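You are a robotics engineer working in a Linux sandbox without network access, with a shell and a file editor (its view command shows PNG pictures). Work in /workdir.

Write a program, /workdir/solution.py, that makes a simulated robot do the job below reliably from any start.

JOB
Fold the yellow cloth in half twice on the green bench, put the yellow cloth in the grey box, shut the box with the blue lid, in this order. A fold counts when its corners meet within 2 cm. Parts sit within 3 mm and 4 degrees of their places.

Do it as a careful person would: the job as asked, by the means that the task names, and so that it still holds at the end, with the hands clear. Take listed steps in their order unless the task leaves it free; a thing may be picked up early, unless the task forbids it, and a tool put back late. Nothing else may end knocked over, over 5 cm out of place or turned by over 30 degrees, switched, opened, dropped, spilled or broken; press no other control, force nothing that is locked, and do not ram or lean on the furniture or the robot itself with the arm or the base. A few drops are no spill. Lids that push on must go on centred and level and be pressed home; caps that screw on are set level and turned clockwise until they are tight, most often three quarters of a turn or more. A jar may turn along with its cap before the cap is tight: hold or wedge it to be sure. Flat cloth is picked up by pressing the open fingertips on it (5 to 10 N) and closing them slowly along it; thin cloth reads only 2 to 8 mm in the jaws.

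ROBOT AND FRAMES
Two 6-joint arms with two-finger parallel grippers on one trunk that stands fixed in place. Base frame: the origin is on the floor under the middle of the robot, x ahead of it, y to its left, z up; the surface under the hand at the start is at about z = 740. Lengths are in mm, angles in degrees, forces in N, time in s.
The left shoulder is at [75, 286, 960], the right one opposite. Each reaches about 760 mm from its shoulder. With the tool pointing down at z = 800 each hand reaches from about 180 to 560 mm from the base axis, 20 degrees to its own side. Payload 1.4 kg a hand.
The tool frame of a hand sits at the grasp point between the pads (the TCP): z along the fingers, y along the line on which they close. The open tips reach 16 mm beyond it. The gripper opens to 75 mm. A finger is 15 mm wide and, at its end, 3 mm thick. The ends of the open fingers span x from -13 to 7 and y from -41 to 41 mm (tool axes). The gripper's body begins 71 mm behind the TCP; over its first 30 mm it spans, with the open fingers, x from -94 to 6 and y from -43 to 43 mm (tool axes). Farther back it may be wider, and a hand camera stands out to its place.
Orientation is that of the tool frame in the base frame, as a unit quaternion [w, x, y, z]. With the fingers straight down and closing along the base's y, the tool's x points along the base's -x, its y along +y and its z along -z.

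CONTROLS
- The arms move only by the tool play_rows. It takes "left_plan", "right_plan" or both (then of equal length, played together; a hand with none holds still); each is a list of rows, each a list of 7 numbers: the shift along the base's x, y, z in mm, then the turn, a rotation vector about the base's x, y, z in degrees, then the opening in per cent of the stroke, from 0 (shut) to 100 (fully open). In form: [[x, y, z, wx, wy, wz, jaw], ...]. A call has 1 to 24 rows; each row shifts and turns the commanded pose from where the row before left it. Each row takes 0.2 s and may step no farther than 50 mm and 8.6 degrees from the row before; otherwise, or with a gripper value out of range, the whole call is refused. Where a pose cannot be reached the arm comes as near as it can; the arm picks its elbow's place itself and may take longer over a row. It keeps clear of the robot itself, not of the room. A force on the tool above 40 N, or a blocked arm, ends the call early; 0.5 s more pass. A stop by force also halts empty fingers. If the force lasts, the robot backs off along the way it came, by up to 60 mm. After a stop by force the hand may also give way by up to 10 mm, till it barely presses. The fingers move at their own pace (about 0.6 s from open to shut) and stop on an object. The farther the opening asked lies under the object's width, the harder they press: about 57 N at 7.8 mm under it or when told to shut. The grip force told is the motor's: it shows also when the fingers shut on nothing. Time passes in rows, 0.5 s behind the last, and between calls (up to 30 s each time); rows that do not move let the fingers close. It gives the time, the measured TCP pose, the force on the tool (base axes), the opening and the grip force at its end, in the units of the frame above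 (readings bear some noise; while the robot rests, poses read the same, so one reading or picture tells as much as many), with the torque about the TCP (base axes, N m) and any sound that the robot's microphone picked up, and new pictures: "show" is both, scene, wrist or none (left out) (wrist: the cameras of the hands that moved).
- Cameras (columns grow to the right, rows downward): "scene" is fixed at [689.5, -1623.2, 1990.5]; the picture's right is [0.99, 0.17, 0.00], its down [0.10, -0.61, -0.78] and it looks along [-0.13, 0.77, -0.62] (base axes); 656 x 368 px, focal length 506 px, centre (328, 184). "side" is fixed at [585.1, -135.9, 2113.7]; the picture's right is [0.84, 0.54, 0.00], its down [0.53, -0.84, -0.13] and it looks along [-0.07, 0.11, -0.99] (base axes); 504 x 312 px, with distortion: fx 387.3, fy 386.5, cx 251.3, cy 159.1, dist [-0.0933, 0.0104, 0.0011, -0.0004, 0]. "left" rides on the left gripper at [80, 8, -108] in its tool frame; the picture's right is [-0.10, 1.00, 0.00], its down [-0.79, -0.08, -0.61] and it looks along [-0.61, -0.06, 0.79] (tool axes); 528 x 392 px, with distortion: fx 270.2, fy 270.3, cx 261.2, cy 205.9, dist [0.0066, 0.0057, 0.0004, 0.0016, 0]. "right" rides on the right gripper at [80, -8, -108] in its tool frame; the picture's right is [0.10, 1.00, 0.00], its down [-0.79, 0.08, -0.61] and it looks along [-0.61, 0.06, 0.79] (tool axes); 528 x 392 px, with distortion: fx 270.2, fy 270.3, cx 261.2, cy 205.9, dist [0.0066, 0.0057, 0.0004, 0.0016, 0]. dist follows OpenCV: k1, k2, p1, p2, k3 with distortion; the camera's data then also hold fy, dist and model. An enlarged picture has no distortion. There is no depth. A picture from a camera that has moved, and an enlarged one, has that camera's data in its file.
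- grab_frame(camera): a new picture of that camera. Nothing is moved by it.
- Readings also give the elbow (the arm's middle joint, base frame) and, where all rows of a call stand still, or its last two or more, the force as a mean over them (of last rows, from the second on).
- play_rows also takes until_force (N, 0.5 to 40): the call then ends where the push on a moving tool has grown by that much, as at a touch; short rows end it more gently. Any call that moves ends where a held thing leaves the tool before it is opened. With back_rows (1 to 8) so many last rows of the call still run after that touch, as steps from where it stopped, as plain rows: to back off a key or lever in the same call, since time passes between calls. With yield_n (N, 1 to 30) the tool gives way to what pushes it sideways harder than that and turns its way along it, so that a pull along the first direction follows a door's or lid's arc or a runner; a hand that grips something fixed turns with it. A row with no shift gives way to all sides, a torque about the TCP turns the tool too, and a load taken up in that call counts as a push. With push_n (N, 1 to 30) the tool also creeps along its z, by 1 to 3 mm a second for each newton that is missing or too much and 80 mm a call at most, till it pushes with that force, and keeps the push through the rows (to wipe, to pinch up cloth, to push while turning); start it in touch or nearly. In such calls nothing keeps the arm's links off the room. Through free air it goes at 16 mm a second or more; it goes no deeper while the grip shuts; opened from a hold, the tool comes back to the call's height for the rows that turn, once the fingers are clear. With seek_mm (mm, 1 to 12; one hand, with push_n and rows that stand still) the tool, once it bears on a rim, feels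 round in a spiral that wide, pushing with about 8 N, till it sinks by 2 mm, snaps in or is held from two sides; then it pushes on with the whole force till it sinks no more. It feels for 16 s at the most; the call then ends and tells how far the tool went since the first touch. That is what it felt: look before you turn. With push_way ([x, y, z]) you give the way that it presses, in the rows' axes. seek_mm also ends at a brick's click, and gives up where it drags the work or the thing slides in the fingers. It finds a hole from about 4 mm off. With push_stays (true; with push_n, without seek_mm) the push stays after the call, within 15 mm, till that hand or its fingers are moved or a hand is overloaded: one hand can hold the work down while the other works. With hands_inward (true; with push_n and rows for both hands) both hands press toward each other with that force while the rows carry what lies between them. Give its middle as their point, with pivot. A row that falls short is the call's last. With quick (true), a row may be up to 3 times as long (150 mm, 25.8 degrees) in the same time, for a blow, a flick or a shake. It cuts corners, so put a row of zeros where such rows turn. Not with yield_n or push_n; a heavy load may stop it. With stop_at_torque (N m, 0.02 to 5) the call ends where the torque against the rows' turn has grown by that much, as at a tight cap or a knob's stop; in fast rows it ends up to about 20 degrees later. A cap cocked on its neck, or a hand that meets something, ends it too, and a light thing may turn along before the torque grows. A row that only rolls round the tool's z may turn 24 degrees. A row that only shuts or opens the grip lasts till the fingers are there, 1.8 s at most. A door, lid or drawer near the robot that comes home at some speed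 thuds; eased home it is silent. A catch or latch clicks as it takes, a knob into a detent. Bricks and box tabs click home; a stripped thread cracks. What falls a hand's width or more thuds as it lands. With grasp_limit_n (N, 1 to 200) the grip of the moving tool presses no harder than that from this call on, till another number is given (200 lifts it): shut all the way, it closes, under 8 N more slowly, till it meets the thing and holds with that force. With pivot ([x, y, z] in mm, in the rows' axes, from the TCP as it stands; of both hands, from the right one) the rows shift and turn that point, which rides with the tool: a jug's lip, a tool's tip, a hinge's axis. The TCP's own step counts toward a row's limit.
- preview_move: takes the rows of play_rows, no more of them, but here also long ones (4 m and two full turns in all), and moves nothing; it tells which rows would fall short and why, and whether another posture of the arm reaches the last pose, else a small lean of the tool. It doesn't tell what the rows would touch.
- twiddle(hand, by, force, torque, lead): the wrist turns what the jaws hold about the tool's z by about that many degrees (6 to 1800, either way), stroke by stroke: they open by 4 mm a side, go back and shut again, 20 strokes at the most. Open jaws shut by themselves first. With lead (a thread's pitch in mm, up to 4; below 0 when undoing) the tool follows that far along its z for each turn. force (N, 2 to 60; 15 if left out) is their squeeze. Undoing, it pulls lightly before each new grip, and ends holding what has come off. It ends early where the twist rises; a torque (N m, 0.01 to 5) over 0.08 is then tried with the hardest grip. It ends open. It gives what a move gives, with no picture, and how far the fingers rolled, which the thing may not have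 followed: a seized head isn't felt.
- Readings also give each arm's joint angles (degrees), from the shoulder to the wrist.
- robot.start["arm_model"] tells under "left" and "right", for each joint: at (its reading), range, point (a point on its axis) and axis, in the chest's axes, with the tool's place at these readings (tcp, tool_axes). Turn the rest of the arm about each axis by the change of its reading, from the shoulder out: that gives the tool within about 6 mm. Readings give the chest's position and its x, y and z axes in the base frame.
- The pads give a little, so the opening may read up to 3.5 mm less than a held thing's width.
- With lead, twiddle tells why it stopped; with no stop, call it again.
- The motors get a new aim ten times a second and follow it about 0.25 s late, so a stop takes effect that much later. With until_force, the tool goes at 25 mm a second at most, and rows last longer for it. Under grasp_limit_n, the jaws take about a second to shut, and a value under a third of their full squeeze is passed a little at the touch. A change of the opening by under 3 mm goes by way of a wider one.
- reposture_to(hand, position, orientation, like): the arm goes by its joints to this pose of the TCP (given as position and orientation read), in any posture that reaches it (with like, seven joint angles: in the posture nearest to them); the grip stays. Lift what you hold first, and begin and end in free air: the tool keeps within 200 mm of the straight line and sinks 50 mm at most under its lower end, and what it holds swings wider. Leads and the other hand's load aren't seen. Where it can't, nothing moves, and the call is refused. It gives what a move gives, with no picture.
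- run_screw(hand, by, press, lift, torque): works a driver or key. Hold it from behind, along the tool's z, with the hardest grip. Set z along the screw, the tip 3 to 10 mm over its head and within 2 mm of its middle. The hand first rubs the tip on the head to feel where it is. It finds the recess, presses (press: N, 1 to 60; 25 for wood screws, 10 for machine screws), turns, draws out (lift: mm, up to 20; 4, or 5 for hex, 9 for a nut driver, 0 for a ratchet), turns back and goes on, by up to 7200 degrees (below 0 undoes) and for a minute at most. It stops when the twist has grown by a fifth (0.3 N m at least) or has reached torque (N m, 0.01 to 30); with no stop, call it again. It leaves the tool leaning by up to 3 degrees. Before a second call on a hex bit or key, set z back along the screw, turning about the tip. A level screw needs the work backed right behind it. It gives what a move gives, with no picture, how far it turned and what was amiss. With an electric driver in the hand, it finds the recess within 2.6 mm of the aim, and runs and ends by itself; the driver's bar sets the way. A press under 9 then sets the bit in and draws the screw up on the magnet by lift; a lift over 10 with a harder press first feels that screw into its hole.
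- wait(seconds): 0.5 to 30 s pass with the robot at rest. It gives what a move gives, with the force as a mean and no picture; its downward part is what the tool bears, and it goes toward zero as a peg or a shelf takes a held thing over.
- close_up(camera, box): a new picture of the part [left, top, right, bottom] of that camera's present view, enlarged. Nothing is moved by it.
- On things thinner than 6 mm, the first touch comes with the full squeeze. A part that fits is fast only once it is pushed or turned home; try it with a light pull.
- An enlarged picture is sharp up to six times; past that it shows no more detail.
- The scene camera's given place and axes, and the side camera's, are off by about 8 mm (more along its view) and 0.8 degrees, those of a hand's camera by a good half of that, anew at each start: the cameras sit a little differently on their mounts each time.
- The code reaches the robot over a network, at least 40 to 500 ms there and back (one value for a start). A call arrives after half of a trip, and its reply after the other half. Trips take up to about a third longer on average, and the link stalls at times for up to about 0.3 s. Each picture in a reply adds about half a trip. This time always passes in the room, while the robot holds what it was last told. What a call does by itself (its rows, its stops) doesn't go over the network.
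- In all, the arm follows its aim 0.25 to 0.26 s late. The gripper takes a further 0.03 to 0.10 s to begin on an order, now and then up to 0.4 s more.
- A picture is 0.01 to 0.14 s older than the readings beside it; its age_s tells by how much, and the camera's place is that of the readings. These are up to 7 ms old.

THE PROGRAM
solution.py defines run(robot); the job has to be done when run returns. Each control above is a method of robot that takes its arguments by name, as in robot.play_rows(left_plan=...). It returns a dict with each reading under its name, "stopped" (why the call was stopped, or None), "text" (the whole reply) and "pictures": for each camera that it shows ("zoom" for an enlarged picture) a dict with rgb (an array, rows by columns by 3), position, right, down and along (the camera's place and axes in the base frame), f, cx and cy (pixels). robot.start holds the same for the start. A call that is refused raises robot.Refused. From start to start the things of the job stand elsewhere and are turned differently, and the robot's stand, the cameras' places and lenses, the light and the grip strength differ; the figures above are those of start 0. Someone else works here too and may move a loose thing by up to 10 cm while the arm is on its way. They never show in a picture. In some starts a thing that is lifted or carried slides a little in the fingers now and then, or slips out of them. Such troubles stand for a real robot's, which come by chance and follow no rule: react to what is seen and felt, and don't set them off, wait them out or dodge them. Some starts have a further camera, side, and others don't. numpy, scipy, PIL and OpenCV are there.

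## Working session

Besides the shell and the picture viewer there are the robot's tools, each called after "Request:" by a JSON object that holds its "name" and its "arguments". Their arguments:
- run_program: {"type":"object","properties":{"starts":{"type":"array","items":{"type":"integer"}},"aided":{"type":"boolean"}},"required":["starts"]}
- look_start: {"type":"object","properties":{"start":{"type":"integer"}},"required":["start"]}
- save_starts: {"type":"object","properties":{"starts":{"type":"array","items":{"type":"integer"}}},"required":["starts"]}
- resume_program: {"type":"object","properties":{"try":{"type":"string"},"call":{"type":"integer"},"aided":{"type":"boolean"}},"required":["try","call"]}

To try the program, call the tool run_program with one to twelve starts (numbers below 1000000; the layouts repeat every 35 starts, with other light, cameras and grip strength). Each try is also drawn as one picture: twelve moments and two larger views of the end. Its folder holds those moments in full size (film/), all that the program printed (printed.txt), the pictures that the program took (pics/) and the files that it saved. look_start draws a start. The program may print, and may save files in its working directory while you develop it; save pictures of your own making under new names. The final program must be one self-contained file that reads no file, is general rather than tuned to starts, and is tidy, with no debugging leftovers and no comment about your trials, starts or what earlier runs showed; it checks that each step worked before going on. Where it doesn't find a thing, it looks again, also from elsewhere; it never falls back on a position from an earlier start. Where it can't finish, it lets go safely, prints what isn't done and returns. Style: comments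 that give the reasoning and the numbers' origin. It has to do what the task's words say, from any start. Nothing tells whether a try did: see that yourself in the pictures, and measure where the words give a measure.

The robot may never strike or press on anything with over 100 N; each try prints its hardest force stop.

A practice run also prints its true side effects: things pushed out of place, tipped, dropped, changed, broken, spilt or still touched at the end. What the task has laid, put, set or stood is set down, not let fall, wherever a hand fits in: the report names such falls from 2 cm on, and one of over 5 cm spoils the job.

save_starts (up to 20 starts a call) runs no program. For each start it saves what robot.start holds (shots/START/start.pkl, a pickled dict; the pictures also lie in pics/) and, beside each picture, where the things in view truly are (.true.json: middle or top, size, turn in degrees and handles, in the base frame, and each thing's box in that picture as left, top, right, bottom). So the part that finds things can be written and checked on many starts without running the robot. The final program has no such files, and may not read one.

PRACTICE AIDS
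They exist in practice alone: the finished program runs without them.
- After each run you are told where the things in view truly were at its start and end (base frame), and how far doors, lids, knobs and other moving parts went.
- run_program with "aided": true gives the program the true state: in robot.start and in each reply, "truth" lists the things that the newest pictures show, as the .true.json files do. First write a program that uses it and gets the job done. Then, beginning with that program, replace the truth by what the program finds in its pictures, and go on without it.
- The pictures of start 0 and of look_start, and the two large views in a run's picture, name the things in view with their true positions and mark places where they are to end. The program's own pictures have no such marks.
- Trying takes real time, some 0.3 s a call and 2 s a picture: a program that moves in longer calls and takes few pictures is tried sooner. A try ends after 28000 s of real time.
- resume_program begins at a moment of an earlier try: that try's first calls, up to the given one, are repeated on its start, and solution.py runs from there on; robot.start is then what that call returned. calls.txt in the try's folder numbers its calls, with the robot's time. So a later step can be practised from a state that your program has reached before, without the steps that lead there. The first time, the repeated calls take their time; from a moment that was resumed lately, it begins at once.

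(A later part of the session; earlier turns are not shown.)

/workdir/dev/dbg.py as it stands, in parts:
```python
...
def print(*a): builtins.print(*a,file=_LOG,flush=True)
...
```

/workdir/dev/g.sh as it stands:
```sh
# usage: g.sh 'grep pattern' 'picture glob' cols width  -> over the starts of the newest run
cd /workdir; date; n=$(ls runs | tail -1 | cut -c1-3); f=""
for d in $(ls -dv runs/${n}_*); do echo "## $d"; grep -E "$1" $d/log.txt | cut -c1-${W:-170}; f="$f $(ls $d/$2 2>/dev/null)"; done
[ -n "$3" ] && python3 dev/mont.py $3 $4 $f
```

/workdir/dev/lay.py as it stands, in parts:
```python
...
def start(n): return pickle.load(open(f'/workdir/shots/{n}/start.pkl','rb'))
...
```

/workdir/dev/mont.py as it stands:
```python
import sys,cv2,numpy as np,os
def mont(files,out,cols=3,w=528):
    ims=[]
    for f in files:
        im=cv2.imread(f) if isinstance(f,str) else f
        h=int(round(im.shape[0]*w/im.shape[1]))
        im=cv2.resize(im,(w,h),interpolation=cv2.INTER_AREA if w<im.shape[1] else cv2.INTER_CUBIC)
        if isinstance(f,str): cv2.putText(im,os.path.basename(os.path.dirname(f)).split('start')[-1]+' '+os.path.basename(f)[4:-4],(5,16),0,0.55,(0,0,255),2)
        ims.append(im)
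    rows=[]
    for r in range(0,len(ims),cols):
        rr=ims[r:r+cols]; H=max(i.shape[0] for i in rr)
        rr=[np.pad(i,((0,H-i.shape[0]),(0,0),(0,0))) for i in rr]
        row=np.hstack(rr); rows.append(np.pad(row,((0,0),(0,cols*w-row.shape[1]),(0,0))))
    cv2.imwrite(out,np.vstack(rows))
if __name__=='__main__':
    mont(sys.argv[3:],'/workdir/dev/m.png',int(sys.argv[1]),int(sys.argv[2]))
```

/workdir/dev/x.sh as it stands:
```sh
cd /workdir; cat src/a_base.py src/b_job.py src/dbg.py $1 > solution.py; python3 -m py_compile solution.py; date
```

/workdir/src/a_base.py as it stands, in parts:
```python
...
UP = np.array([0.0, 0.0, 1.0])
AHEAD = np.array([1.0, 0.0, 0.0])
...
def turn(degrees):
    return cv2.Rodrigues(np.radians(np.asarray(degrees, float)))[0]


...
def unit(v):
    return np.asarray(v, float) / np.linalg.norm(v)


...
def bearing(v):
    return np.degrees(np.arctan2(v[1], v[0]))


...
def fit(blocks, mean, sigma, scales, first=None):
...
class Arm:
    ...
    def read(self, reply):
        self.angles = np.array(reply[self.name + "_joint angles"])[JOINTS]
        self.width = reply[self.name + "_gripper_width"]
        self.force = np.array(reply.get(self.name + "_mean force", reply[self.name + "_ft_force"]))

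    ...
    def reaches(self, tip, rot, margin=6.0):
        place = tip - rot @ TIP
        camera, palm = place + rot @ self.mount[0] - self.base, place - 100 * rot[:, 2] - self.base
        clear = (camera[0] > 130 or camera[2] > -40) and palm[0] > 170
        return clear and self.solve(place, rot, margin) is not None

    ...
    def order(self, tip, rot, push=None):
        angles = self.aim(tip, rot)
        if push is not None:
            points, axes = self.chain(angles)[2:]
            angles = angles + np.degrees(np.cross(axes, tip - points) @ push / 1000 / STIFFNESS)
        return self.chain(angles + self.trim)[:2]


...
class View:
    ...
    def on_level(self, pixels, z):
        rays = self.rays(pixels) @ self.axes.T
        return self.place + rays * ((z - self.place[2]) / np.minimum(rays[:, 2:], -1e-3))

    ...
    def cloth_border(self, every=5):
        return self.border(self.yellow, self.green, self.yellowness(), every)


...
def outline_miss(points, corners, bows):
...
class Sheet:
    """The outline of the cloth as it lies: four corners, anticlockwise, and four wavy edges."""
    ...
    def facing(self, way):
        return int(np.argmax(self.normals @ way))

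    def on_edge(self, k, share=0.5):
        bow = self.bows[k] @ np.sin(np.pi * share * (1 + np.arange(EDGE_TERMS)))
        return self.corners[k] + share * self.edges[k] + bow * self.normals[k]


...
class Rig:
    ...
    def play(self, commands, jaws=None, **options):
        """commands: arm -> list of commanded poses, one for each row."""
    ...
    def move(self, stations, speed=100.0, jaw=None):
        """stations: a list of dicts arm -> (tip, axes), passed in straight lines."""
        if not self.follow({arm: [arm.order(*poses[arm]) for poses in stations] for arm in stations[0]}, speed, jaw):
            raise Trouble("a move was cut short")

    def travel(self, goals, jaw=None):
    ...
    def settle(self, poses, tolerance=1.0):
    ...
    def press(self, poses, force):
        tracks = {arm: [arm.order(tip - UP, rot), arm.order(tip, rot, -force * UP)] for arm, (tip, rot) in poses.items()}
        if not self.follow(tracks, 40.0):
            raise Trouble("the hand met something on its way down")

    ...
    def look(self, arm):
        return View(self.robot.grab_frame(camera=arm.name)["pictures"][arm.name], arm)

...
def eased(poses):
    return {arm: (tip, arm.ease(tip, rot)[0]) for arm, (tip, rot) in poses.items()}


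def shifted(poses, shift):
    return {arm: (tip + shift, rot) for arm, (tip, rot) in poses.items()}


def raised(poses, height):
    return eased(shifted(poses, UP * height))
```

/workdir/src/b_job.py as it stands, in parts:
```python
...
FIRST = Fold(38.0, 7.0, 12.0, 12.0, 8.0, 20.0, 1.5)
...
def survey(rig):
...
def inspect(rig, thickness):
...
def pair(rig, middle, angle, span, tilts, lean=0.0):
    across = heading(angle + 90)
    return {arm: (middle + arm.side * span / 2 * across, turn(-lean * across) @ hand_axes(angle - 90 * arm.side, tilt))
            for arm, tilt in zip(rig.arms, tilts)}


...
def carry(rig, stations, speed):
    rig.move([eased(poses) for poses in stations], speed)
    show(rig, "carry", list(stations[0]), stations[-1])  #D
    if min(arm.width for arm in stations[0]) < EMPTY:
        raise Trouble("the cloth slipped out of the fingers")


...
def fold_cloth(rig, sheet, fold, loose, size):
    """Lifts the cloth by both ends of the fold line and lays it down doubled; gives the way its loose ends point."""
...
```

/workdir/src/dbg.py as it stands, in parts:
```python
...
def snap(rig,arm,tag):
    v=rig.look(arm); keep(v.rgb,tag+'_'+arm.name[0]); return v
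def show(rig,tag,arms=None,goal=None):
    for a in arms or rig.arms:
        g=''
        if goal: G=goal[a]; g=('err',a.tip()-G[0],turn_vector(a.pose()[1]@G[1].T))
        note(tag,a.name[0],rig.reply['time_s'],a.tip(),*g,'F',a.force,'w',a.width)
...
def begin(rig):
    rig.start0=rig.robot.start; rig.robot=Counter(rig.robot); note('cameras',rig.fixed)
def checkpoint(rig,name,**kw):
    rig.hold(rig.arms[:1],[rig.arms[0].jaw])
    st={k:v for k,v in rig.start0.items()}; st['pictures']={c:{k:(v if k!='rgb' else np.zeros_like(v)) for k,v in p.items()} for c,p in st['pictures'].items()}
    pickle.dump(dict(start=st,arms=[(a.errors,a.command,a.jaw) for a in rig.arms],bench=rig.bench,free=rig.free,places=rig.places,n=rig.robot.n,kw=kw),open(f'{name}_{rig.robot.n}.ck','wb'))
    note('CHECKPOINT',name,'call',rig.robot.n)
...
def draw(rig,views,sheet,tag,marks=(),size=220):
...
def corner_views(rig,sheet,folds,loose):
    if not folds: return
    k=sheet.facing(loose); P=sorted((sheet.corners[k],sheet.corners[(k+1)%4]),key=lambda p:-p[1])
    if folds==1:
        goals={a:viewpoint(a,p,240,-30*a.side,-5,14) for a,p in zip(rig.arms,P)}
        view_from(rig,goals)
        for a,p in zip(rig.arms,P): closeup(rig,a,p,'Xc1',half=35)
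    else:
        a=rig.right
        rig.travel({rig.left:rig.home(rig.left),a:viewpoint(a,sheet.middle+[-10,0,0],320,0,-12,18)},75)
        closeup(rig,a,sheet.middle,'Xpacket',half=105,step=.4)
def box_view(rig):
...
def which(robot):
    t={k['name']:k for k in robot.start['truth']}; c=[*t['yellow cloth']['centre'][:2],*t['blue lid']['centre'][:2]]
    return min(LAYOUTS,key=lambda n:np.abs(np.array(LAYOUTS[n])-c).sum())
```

View /workdir/dev/m.png

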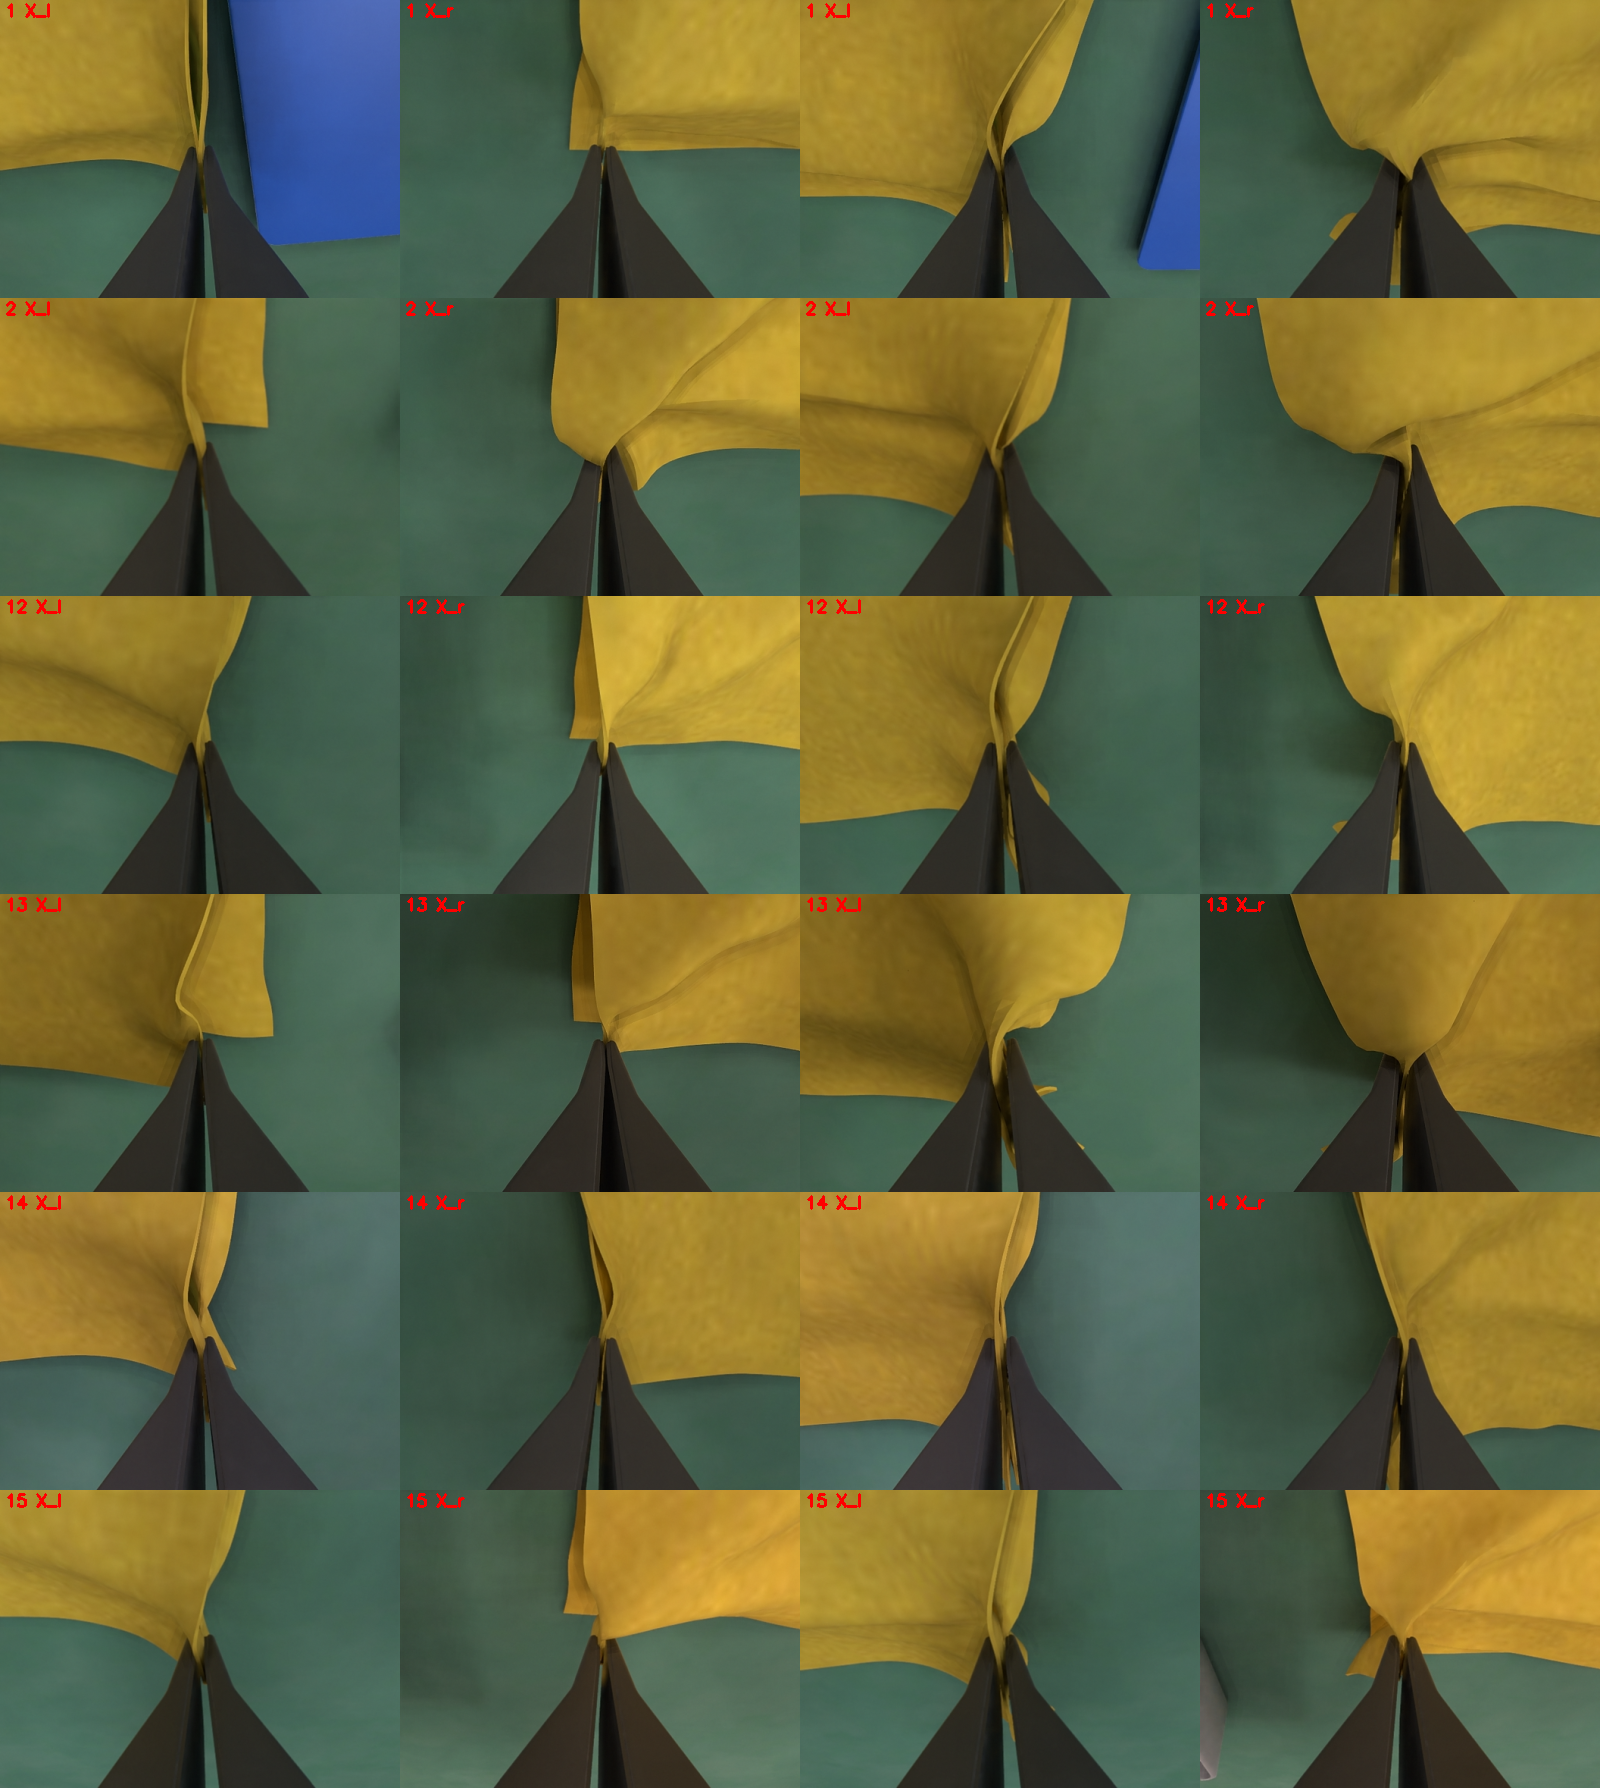

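```bash
cd /workdir && cat dev/t_plan.py | head -20; cat > dev/t_flip.py <<'E'
import pickle,types,sys
exec(open('/workdir/src/a_base.py').read()); exec(open('/workdir/src/b_job.py').read())
def note(*a): pass
st=pickle.load(open('/workdir/shots/0/start.pkl','rb'))
rig=Rig(types.SimpleNamespace(start=st)); print(rig.left.lengths, rig.left.shoulder, rig.left.base, rig.left.limits.tolist(), rig.left.wrist)
T=((26,26),(20,32),(32,20),(14,38),(38,14),(8,44),(44,8))
for th in (45,35,20,0):
  for name,lean,z in (('pick',3,741),('rel0',0,750),('rel-20',-20,750)):
    print('theta',th,name)
    for x in range(280,560,20):
        row=''
        for y in range(-160,121,20):
            ok=[i for i,t in enumerate(T) if all(a.reaches(*p,4.0) for a,p in pair(rig,np.array([x,y,z*1.]),th,110,t,lean).items())]
            row+=str(ok[0]) if ok else '.'
        if row.strip('.'): print(' ',x,row)
E
python3 dev/t_flip.py | python3 -c "
import sys
L=sys.stdin.read().split('theta')
print(L[0])
B=[b.strip().split('\n') for b in L[1:]]
for i in range(0,len(B),6):
    g=B[i:i+6]
    for r in range(max(map(len,g))): print(' | '.join((b[r].strip() if r<len(b) else '').ljust(20) for b in g))
"
```

```text
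import os; os.chdir('/tmp')
exec(open('/workdir/solution.py').read())
import sys,time,types; sys.path.insert(0,'/workdir/dev'); from lay import *
note=lambda *a:None
for n in range(0,35):
    T=layout(n); rig=Rig(types.SimpleNamespace(start=start(n)))
    f=GRID[...,0]>T['green bench']['top'][0]-359
    for k in ('grey box','blue lid'):
        l=(GRID-T[k]['centre'])@turn([0,0,T[k]['yaw']]); f&=np.abs(l[...,:2]).max(-1)>105
    rig.free=f; t=time.time(); rig.places={'box':np.array(T['grey box']['centre'])}
    b=strip_site(rig,303)
    views=[View(p) for k,p in start(n)['pictures'].items() if k in('scene',)]
    sp=[spot_slab(views,s,740+s.top) for s in (BOX,LID)]
    err=[None if p is None else round(np.linalg.norm((p[0]-T[k]['centre'])[:2])) for p,k in zip(sp,('grey box','blue lid'))]
    lid=np.array([*T['blue lid']['centre'][:2],749.]),turn(UP*T['blue lid']['yaw'])
    site=np.array([max(400,T['green bench']['top'][0]-359+127),0,749.])
    g=plan_lid(rig.left,lid,(site,np.eye(3)),False)[0]
    g2=plan_lid(rig.right,(site,np.eye(3)),(np.array([*T['grey box']['centre'][:2],788.]),np.eye(3)),True)[0]
    print(n,T['green bench']['top'][0]-359,b,packet_site(rig,303)[0],err,g,g2,round(time.time()-t,1))
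(np.float64(263.9938433123218), np.float64(252.26781403896933), np.float64(74.03123341959827)) [2.00212335e+01 1.45062805e-02 4.09000000e+01] [ 60.2 299.9 919.1] [[-148.0, 173.0], [-88.0, 118.0], [2.0, 175.0], [-88.0, 88.0], [2.0, 178.0], [-118.0, 118.0]] [-4.39892423e+01 -1.68330148e-02 -1.66339750e+02]

45 pick              | 45 rel0              | 45 rel-20            | 35 pick              | 35 rel0              | 35 rel-20           
300 ........5555555  | 300 ......333333333  | 280 ...3333333333..  | 280 ....55555555555  | 280 ...333333333333  | 280 000000000000000 
320 ...200000000000  | 320 ..2200000000000  | 300 .00000000000...  | 300 200000000000000  | 300 200000000000000  | 300 000000000000001 
340 .64200000000000  | 340 .64200000000000  | 320 20000000004....  | 320 200000000000000  | 320 200000000000000  | 320 00000000000003. 
360 .64220000000000  | 360 .64220000000000  | 340 4200000026.....  | 340 200000000000000  | 340 200000000000000  | 340 000000000003... 
380 ..6420000000000  | 380 .64420000000000  | 360 42000024.......  | 360 220000000000000  | 360 200000000000000  | 360 000000000...... 
400 ..6422000000000  | 400 ..642000000000.  | 380 4222246........  | 380 420000000000000  | 380 220000000000000  | 380 00000004....... 
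420 ..644200000002.  | 420 ..64220000002..  | 400 644466.........  | 400 420000000000000  | 400 420000000000000  | 400 002224......... 
440 ...6422000004..  | 440 ..6642000024...  | 420 6466...........  | 420 420000000000000  | 420 42000000000000.  | 420 4446........... 
460 ...644200026...  | 460 ...64220246....  | 440 66.............  | 440 42200000000000.  | 440 4200000000000..  | 440 66............. 
480 ...6642024.....  | 480 ...644246......  |                      | 460 4420000000002..  | 460 42200000000....  |                     
500 ....64246......  | 500 ....646........  |                      | 480 64200000000....  | 480 4220000004.....  |                     
520 ....646........  | 520 ....6..........  |                      | 500 6420000026.....  | 500 44200024.......  |                     
                     |                      |                      | 520 64220246.......  | 520 642246.........  |                     
                     |                      |                      | 540 644466.........  | 540 6466...........  |                     
20 pick              | 20 rel0              | 20 rel-20            | 0 pick               | 0 rel0               | 0 rel-20            
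280 000000000000000  | 280 000000000000000  | 280 000000000000000  | 280 000000000000000  | 280 000000000000000  | 280 000000000000000 
300 000000000000000  | 300 000000000000000  | 300 000000000000000  | 300 000000000000000  | 300 000000000000000  | 300 000000000000000 
320 000000000000000  | 320 000000000000000  | 320 000000000000000  | 320 000000000000000  | 320 000000000000000  | 320 000000000000000 
340 000000000000000  | 340 000000000000000  | 340 000000000000000  | 340 000000000000000  | 340 000000000000000  | 340 000000000000000 
360 000000000000000  | 360 000000000000000  | 360 000000000000001  | 360 000000000000000  | 360 000000000000000  | 360 000000000000000 
380 000000000000000  | 380 000000000000000  | 380 000000000000135  | 380 000000000000000  | 380 000000000000000  | 380 000000000000000 
400 000000000000000  | 400 000000000000000  | 400 0000000000135..  | 400 000000000000000  | 400 000000000000000  | 400 200000000000000 
420 000000000000000  | 420 000000000000000  | 420 0000000135.....  | 420 000000000000000  | 420 000000000000000  | 420 422000000000001 
440 000000000000000  | 440 000000000000000  | 440 2224...........  | 440 000000000000000  | 440 000000000000000  | 440 644200000000013 
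460 000000000000000  | 460 000000000000001  |                      | 460 000000000000000  | 460 000000000000000  | 460 666442000001335 
480 000000000000001  | 480 00000000000003.  |                      | 480 000000000000000  | 480 200000000000000  |                     
500 0000000000001..  | 500 000000000005...  |                      | 500 200000000000000  | 500 420000000000000  |                     
520 2000000000.....  | 520 20000000.......  |                      | 520 422000000000001  | 520 642200000000011  |                     
540 2200000........  | 540 42002..........  |                      | 540 644200000000013  | 540 .66422000001135  |                     
```

```bash
cd /workdir && cat > dev/e15.py <<'E'
TILTS=((26,26),(20,32),(32,20),(14,38),(38,14))
def side_by_side(rig, middle, angle, span, lean, spare=0.0):
    for tilts in TILTS:
        if all(arm.reaches(tip + spare * way, rot, 4.0) for arm, (tip, rot) in pair(rig, middle, angle, span, tilts, lean).items()
               for way in (unit((tip - arm.base) * [1, 1, 0]), -AHEAD)):
            return np.array(tilts, float)
    return None

def sweep(rig, sheet, pins, way, opening, force):
    arms=list(pins)
    grips=shifted(pins,-way*opening/2)
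    rig.travel(raised(grips,70),opening)
    rig.move([shifted(grips,12*UP)],80); rig.settle(shifted(grips,12*UP))
    rig.press(grips,force); show(rig,'press',arms,grips)
    jaws=list(np.linspace(opening,0,2+int(opening/6))[1:])+[0,0]
    rig.play({a:[a.order(t-way*j/2,r,-force*UP) for j in jaws] for a,(t,r) in pins.items()},jaws)
    show(rig,'shut',arms,pins)
    for a in arms: a.trim=np.zeros(6)
    rig.move([pins],80)

def track(views, sheet, end, bench, shift):
    pivot=sheet.on_edge(end); points=np.vstack([v.on_level(v.cloth_border(3),bench+2) for v in views])
    def local(x,p): return (p-pivot-np.r_[x[:2],0])@turn(UP*x[2])+pivot
    x=np.r_[shift[:2],0]
    for gate in (40,20,10):
        p=local(x,points); off=outline_miss(p[:,:2],sheet.corners[:,:2],sheet.bows)[0]
        near=points[((pivot-p)@sheet.normals[end]<75)&(np.abs(off)<gate)]
        x=fit([(lambda x:outline_miss(local(x,near)[:,:2],sheet.corners[:,:2],sheet.bows)[0],np.arange(3))],np.r_[shift[:2],0],[30,30,10],[gate/2,gate/4,gate/5],x)
    note('track',x,shift,len(near))
    return Sheet((sheet.corners-pivot)@turn(UP*x[2]).T+pivot+np.r_[x[:2],0],sheet.bows)

def flip(rig, sheet, loose, P):
    bite,opening,force,lean=P['bite'],P['opening'],P['force'],P['lean']
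    k=sheet.facing(loose); way=unit(sheet.edges[k]); way=way*np.sign(way[0]); angle=bearing(way)
    near,far=sheet.facing(-way),sheet.facing(way)
    ends=[sheet.on_edge(near,share)+bite*way+UP for share in (20/sheet.lengths[near],1-20/sheet.lengths[near])]
    across=np.cross(UP,way); span=(ends[0]-ends[1])@across; middle=(ends[0]+ends[1])/2
    tilts=side_by_side(rig,middle-way*opening/2,angle,span,lean)
    note('flip',middle,angle,span,tilts,(ends[0]-ends[1])@way)
    def at(mid,tilts,lean,extra=0): 
        return {a:(t+way*a.side*((ends[0]-ends[1])@way)/2*extra,r) for a,(t,r) in pair(rig,mid,angle,span,tilts,lean).items()}
    pins=at(middle,tilts,lean,1)
    radius=(sheet.on_edge(k)-middle)@way; crease=middle+radius*way
    for drag in range(0,200,10):
        last=side_by_side(rig,crease+(radius-drag)*way+10*UP,angle,span,P['back'],10)
        if last is not None: break
    note('drag',drag,radius,last)
    sweep(rig,sheet,pins,way,opening,force)
    carry(rig,[at(middle+15*way+45*UP,tilts,0,1)],50)
    for a in rig.arms: snap(rig,a,'Xup')
    if drag:
        carry(rig,[at(middle+(55-drag)*way+115*UP,tilts,0,1)],60)
    carry(rig,[at(crease+(s-drag)*way+h*UP,last,0) for s,h in ((-20,radius-8),(30,radius-14))],60)
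    views=[rig.look(a) for a in rig.arms]
    moved=track(views,sheet,far,rig.bench,-drag*way); draw(rig,views,moved,'Xtrack')
    way2=unit(moved.edges[k]); way2*=np.sign(way2[0]); across2=np.cross(UP,way2)
    def mirror(s,h,lean):
        out={}
        for a,(t,r) in pair(rig,middle,bearing(way2),span,last,lean).items():
            d=pins[a][0]-sheet.on_edge(k)
            out[a]=(moved.on_edge(k)-(d@way+radius-s)*way2+(d@across)*across2+h*UP,r)
        return out
    path=[mirror(radius*math.cos(t)*0.96,radius*math.sin(t)*0.88,P['back']) for t in np.radians([55,35,20])]+[mirror(radius,P['high'],P['back'])]
    carry(rig,path,50); rig.settle(path[-1])
    for a in rig.arms: snap(rig,a,'Xlaid')
    jaws=[6,14,24,34,44,44]
    rig.play({a:[a.order(t+way2*j/2,r) for j in jaws] for a,(t,r) in path[-1].items()},jaws)
    end=shifted(path[-1],way2*(22+P['iron']))
    rig.move([eased(end),raised(end,70)],50)
    rig.places['cloth']=moved.middle+75*way2
    return way2

D=dict(bite=28,opening=45,force=12,lean=4,back=0,high=10,iron=0)
VAR={1:{},2:dict(iron=20),12:dict(bite=22,opening=38),13:dict(bite=35,opening=50,iron=20),14:dict(lean=6,force=16),15:dict(back=-10),20:dict(force=8),24:dict(lean=2.5)}
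def run(robot):
    global strip_site
    rig=Rig(robot); begin(rig); L,R=rig.arms
    P={**D,**VAR[which(robot)]}; note('VAR',VAR[which(robot)])
    strip_site=lambda rig,size:(np.array([420.,-20,rig.bench]),-55)
    sheet=survey(rig); size=sheet.lengths.mean()
    loose=fold_cloth(rig,sheet,FIRST,AHEAD,size)
    sheet=inspect(rig,10.0)
    checkpoint(rig,'s1',sheet=(sheet.corners,sheet.bows),loose=loose,size=size)
    try: loose=flip(rig,sheet,loose,P)
    except Trouble as t: note('TROUBLE',t); return
    sheet=inspect(rig,10.0); corner_views(rig,sheet,2,loose)
    checkpoint(rig,'s2',sheet=(sheet.corners,sheet.bows),loose=loose,size=size)
E
sed -i "s/closeup(rig,a,sheet.middle,'Xpacket',half=105,step=.4)/closeup(rig,a,sheet.middle,'Xpacket',half=125,step=.4)/" src/dbg.py
bash dev/x.sh dev/e15.py
```

```text
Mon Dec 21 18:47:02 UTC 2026
```

Request:
{"name": "run_program", "arguments": {"starts": [1,2,12,13,14,15,20,24], "aided": true}}

```text
start 1: the program crashed; ended at 53 s after 36 calls; force stops 0; side effects: gc cloth is still touched; picture: runs/027_start1/film.png
truly, at the start (base frame, mm): yellow cloth middle [479.0, -72.0, 741.0]; green bench top [599.0, -50.0, 740.0], turned -90.0 degrees; box top [450.0, -370.0, 744.0], turned -90.0 degrees; blue lid middle [436.0, 246.0, 758.0], turned 1.0 degrees; grey box middle [450.0, -370.0, 762.0], turned -90.0 degrees
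truly, at the end (base frame, mm): yellow cloth middle [433.0, -30.0, 744.0]; green bench top [599.0, -50.0, 740.0], turned -90.0 degrees; box top [450.0, -370.0, 744.0], turned -90.0 degrees; blue lid middle [436.0, 246.0, 758.0], turned 1.0 degrees; grey box middle [450.0, -370.0, 762.0], turned -90.0 degrees
Traceback (most recent call last):
  File "solution.py", line 1324, in run
    loose=fold_cloth(rig,sheet,FIRST,AHEAD,size)
  File "solution.py", line 912, in fold_cloth
    carry(rig, path, 50)
    ~~~~~^^^^^^^^^^^^^^^
  File "solution.py", line 867, in carry
    rig.move([eased(poses) for poses in stations], speed)
    ~~~~~~~~^^^^^^^^^^^^^^^^^^^^^^^^^^^^^^^^^^^^^^^^^^^^^
  File "solution.py", line 571, in move
    raise Trouble("a move was cut short")
<run_path>.Trouble: a move was cut short

start 2: the program crashed; ended at 51 s after 38 calls; force stops 0; side effects: gc cloth is still touched; picture: runs/027_start2/film.png
truly, at the start (base frame, mm): yellow cloth middle [447.0, -26.0, 741.0]; green bench top [549.0, -50.0, 740.0], turned -90.0 degrees; box top [400.0, -370.0, 744.0], turned -90.0 degrees; blue lid middle [412.0, 326.0, 758.0], turned -103.0 degrees; grey box middle [400.0, -370.0, 762.0], turned -90.0 degrees
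truly, at the end (base frame, mm): yellow cloth middle [434.0, -35.0, 744.0]; green bench top [549.0, -50.0, 740.0], turned -90.0 degrees; box top [400.0, -370.0, 744.0], turned -90.0 degrees; blue lid middle [412.0, 326.0, 758.0], turned -103.0 degrees; grey box middle [400.0, -370.0, 762.0], turned -90.0 degrees
Traceback (most recent call last):
  File "solution.py", line 1324, in run
    loose=fold_cloth(rig,sheet,FIRST,AHEAD,size)
  File "solution.py", line 912, in fold_cloth
    carry(rig, path, 50)
    ~~~~~^^^^^^^^^^^^^^^
  File "solution.py", line 867, in carry
    rig.move([eased(poses) for poses in stations], speed)
    ~~~~~~~~^^^^^^^^^^^^^^^^^^^^^^^^^^^^^^^^^^^^^^^^^^^^^
  File "solution.py", line 571, in move
    raise Trouble("a move was cut short")
<run_path>.Trouble: a move was cut short

start 12: the program crashed; ended at 54 s after 38 calls; force stops 0; side effects: gc cloth is still touched; picture: runs/027_start12/film.png
truly, at the start (base frame, mm): yellow cloth middle [458.0, -19.0, 741.0]; green bench top [599.0, 0.0, 740.0], turned -90.0 degrees; box top [450.0, -320.0, 744.0], turned -90.0 degrees; blue lid middle [472.0, 371.0, 758.0], turned 111.0 degrees; grey box middle [450.0, -320.0, 762.0], turned -90.0 degrees
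truly, at the end (base frame, mm): yellow cloth middle [441.0, -45.0, 745.0]; green bench top [599.0, 0.0, 740.0], turned -90.0 degrees; box top [450.0, -320.0, 744.0], turned -90.0 degrees; blue lid middle [472.0, 371.0, 758.0], turned 111.0 degrees; grey box middle [450.0, -320.0, 762.0], turned -90.0 degrees
Traceback (most recent call last):
  File "solution.py", line 1324, in run
    loose=fold_cloth(rig,sheet,FIRST,AHEAD,size)
  File "solution.py", line 912, in fold_cloth
    carry(rig, path, 50)
    ~~~~~^^^^^^^^^^^^^^^
  File "solution.py", line 867, in carry
    rig.move([eased(poses) for poses in stations], speed)
    ~~~~~~~~^^^^^^^^^^^^^^^^^^^^^^^^^^^^^^^^^^^^^^^^^^^^^
  File "solution.py", line 571, in move
    raise Trouble("a move was cut short")
<run_path>.Trouble: a move was cut short

start 13: the program crashed; ended at 60 s after 38 calls; force stops 0; side effects: gc cloth is still touched; picture: runs/027_start13/film.png
truly, at the start (base frame, mm): yellow cloth middle [426.0, -17.0, 741.0]; green bench top [599.0, 0.0, 740.0], turned -90.0 degrees; box top [450.0, -320.0, 744.0], turned -90.0 degrees; blue lid middle [504.0, 355.0, 758.0], turned 124.0 degrees; grey box middle [450.0, -320.0, 762.0], turned -90.0 degrees
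truly, at the end (base frame, mm): yellow cloth middle [429.0, -23.0, 744.0]; green bench top [599.0, 0.0, 740.0], turned -90.0 degrees; box top [450.0, -320.0, 744.0], turned -90.0 degrees; blue lid middle [504.0, 355.0, 758.0], turned 124.0 degrees; grey box middle [450.0, -320.0, 762.0], turned -90.0 degrees
Traceback (most recent call last):
  File "solution.py", line 1324, in run
    loose=fold_cloth(rig,sheet,FIRST,AHEAD,size)
  File "solution.py", line 912, in fold_cloth
    carry(rig, path, 50)
    ~~~~~^^^^^^^^^^^^^^^
  File "solution.py", line 867, in carry
    rig.move([eased(poses) for poses in stations], speed)
    ~~~~~~~~^^^^^^^^^^^^^^^^^^^^^^^^^^^^^^^^^^^^^^^^^^^^^
  File "solution.py", line 571, in move
    raise Trouble("a move was cut short")
<run_path>.Trouble: a move was cut short

start 14: the program crashed; ended at 54 s after 36 calls; force stops 0; side effects: gc cloth is still touched; picture: runs/027_start14/film.png
truly, at the start (base frame, mm): yellow cloth middle [416.0, -40.0, 741.0]; green bench top [549.0, -50.0, 740.0], turned -90.0 degrees; box top [400.0, -370.0, 744.0], turned -90.0 degrees; blue lid middle [440.0, 389.0, 758.0], turned -97.0 degrees; grey box middle [400.0, -370.0, 762.0], turned -90.0 degrees
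truly, at the end (base frame, mm): yellow cloth middle [431.0, -30.0, 744.0]; green bench top [549.0, -50.0, 740.0], turned -90.0 degrees; box top [400.0, -370.0, 744.0], turned -90.0 degrees; blue lid middle [440.0, 389.0, 758.0], turned -97.0 degrees; grey box middle [400.0, -370.0, 762.0], turned -90.0 degrees
Traceback (most recent call last):
  File "solution.py", line 1324, in run
    loose=fold_cloth(rig,sheet,FIRST,AHEAD,size)
  File "solution.py", line 912, in fold_cloth
    carry(rig, path, 50)
    ~~~~~^^^^^^^^^^^^^^^
  File "solution.py", line 867, in carry
    rig.move([eased(poses) for poses in stations], speed)
    ~~~~~~~~^^^^^^^^^^^^^^^^^^^^^^^^^^^^^^^^^^^^^^^^^^^^^
  File "solution.py", line 571, in move
    raise Trouble("a move was cut short")
<run_path>.Trouble: a move was cut short

start 15: the program crashed; ended at 63 s after 38 calls; force stops 0; side effects: gc cloth is still touched; picture: runs/027_start15/film.png
truly, at the start (base frame, mm): yellow cloth middle [434.0, -15.0, 741.0]; green bench top [599.0, 0.0, 740.0], turned -90.0 degrees; box top [450.0, -320.0, 744.0], turned -90.0 degrees; blue lid middle [448.0, 346.0, 758.0], turned -45.0 degrees; grey box middle [450.0, -320.0, 762.0], turned -90.0 degrees
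truly, at the end (base frame, mm): yellow cloth middle [440.0, -44.0, 745.0]; green bench top [599.0, 0.0, 740.0], turned -90.0 degrees; box top [450.0, -320.0, 744.0], turned -90.0 degrees; blue lid middle [448.0, 346.0, 758.0], turned -45.0 degrees; grey box middle [450.0, -320.0, 762.0], turned -90.0 degrees
Traceback (most recent call last):
  File "solution.py", line 1324, in run
    loose=fold_cloth(rig,sheet,FIRST,AHEAD,size)
  File "solution.py", line 912, in fold_cloth
    carry(rig, path, 50)
    ~~~~~^^^^^^^^^^^^^^^
  File "solution.py", line 867, in carry
    rig.move([eased(poses) for poses in stations], speed)
    ~~~~~~~~^^^^^^^^^^^^^^^^^^^^^^^^^^^^^^^^^^^^^^^^^^^^^
  File "solution.py", line 571, in move
    raise Trouble("a move was cut short")
<run_path>.Trouble: a move was cut short

start 20: the program crashed; ended at 65 s after 38 calls; force stops 0; side effects: gc cloth is still touched; picture: runs/027_start20/film.png
truly, at the start (base frame, mm): yellow cloth middle [449.0, 33.0, 741.0]; green bench top [549.0, 0.0, 740.0], turned -90.0 degrees; box top [400.0, -320.0, 744.0], turned -90.0 degrees; blue lid middle [538.0, 372.0, 758.0], turned 163.0 degrees; grey box middle [400.0, -320.0, 762.0], turned -90.0 degrees
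truly, at the end (base frame, mm): yellow cloth middle [440.0, -47.0, 745.0]; green bench top [549.0, 0.0, 740.0], turned -90.0 degrees; box top [400.0, -320.0, 744.0], turned -90.0 degrees; blue lid middle [538.0, 372.0, 758.0], turned 163.0 degrees; grey box middle [400.0, -320.0, 762.0], turned -90.0 degrees
Traceback (most recent call last):
  File "solution.py", line 1324, in run
    loose=fold_cloth(rig,sheet,FIRST,AHEAD,size)
  File "solution.py", line 912, in fold_cloth
    carry(rig, path, 50)
    ~~~~~^^^^^^^^^^^^^^^
  File "solution.py", line 867, in carry
    rig.move([eased(poses) for poses in stations], speed)
    ~~~~~~~~^^^^^^^^^^^^^^^^^^^^^^^^^^^^^^^^^^^^^^^^^^^^^
  File "solution.py", line 571, in move
    raise Trouble("a move was cut short")
<run_path>.Trouble: a move was cut short

start 24: the program crashed; ended at 73 s after 38 calls; force stops 0; side effects: gc cloth is still touched; picture: runs/027_start24/film.png
truly, at the start (base frame, mm): yellow cloth middle [454.0, -19.0, 741.0]; green bench top [599.0, 0.0, 740.0], turned -90.0 degrees; box top [450.0, -320.0, 744.0], turned -90.0 degrees; blue lid middle [629.0, 313.0, 758.0], turned -155.0 degrees; grey box middle [450.0, -320.0, 762.0], turned -90.0 degrees
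truly, at the end (base frame, mm): yellow cloth middle [429.0, -23.0, 744.0]; green bench top [599.0, 0.0, 740.0], turned -90.0 degrees; box top [450.0, -320.0, 744.0], turned -90.0 degrees; blue lid middle [629.0, 313.0, 758.0], turned -155.0 degrees; grey box middle [450.0, -320.0, 762.0], turned -90.0 degrees
Traceback (most recent call last):
  File "solution.py", line 1324, in run
    loose=fold_cloth(rig,sheet,FIRST,AHEAD,size)
  File "solution.py", line 912, in fold_cloth
    carry(rig, path, 50)
    ~~~~~^^^^^^^^^^^^^^^
  File "solution.py", line 867, in carry
    rig.move([eased(poses) for poses in stations], speed)
    ~~~~~~~~^^^^^^^^^^^^^^^^^^^^^^^^^^^^^^^^^^^^^^^^^^^^^
  File "solution.py", line 571, in move
    raise Trouble("a move was cut short")
<run_path>.Trouble: a move was cut short
```

```bash
cd /workdir && W=170 bash dev/g.sh '^(VAR|shut|TROU|flip|drag|track|STOP|  .moved.*(box|lid))' 'z*X[up]*.png' 6 320 | sed -E 's/\[.*err.*\] w/w/; s/array//g' | grep -v " 1 [0-9.]* \(blue\|grey\)"
```

```text
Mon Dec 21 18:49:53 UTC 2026
## runs/027_start1
VAR {}
shut l 39.5 w 2.0
shut r 39.5 w 2.3
STOPPED 52.9 ["right hand short: row 23 (row 23: the arm would meet the robot's body; short by 8.0 mm and 3.0 degrees)"] [2.0, 2.3]
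## runs/027_start2
VAR {'iron': 20}
shut l 38.1 w 2.1
shut r 38.1 w 2.0
STOPPED 50.9 ["right hand short: row 22 (row 22: the arm would meet the robot's body; short by 8.0 mm and 3.0 degrees)"] [2.1, 2.0]
## runs/027_start12
VAR {'bite': 22, 'opening': 38}
shut l 40.5 w 2.2
shut r 40.5 w 2.1
STOPPED 53.7 ["right hand short: row 22 (row 22: the arm would meet the robot's body; short by 7.0 mm and 1.0 degrees)"] [2.2, 2.1]
## runs/027_start13
VAR {'bite': 35, 'opening': 50, 'iron': 20}
shut l 44.8 w 2.1
shut r 44.8 w 1.9
STOPPED 59.7 ["right hand short: row 24 (row 24: the arm would meet the robot's body; short by 5.0 mm and 2.0 degrees)"] [2.1, 1.9]
## runs/027_start14
VAR {'lean': 6, 'force': 16}
shut l 40.1 w 1.8
shut r 40.1 w 2.2
STOPPED 53.9 ["right hand short: row 23 (row 23: the arm would meet the robot's body; short by 7.0 mm and 3.0 degrees)"] [2.0, 2.2]
## runs/027_start15
VAR {'back': -10}
shut l 47.9 w 2.0
shut r 47.9 w 2.3
STOPPED 63.2 ["right hand short: row 22 (row 22: the arm would meet the robot's body; short by 9.0 mm and 1.0 degrees)"] [2.3, 2.3]
## runs/027_start20
VAR {'force': 8}
shut l 49.5 w 2.1
shut r 49.5 w 2.5
STOPPED 64.8 ["right hand short: row 22 (row 22: the arm would meet the robot's body; short by 7.0 mm and 1.0 degrees)"] [1.7, 2.5]
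## runs/027_start24
VAR {'lean': 2.5}
shut l 55.7 w 2.2
shut r 55.7 w 2.0
STOPPED 73.1 ["right hand short: row 24 (row 24: the arm would meet the robot's body; short by 5.0 mm and 2.0 degrees)"] [2.2, 2.3]Traceback (most recent call last):
  File "/workdir/dev/mont.py", line 17, in <module>
    mont(sys.argv[3:],'/workdir/dev/m.png',int(sys.argv[1]),int(sys.argv[2]))
    ~~~~^^^^^^^^^^^^^^^^^^^^^^^^^^^^^^^^^^^^^^^^^^^^^^^^^^^^^^^^^^^^^^^^^^^^^
  File "/workdir/dev/mont.py", line 15, in mont
    cv2.imwrite(out,np.vstack(rows))
                    ~~~~~~~~~^^^^^^
    return _nx.concatenate(arrs, 0, dtype=dtype, casting=casting)
           ~~~~~~~~~~~~~~~^^^^^^^^^^^^^^^^^^^^^^^^^^^^^^^^^^^^^^^
ValueError: need at least one array to concatenate
```

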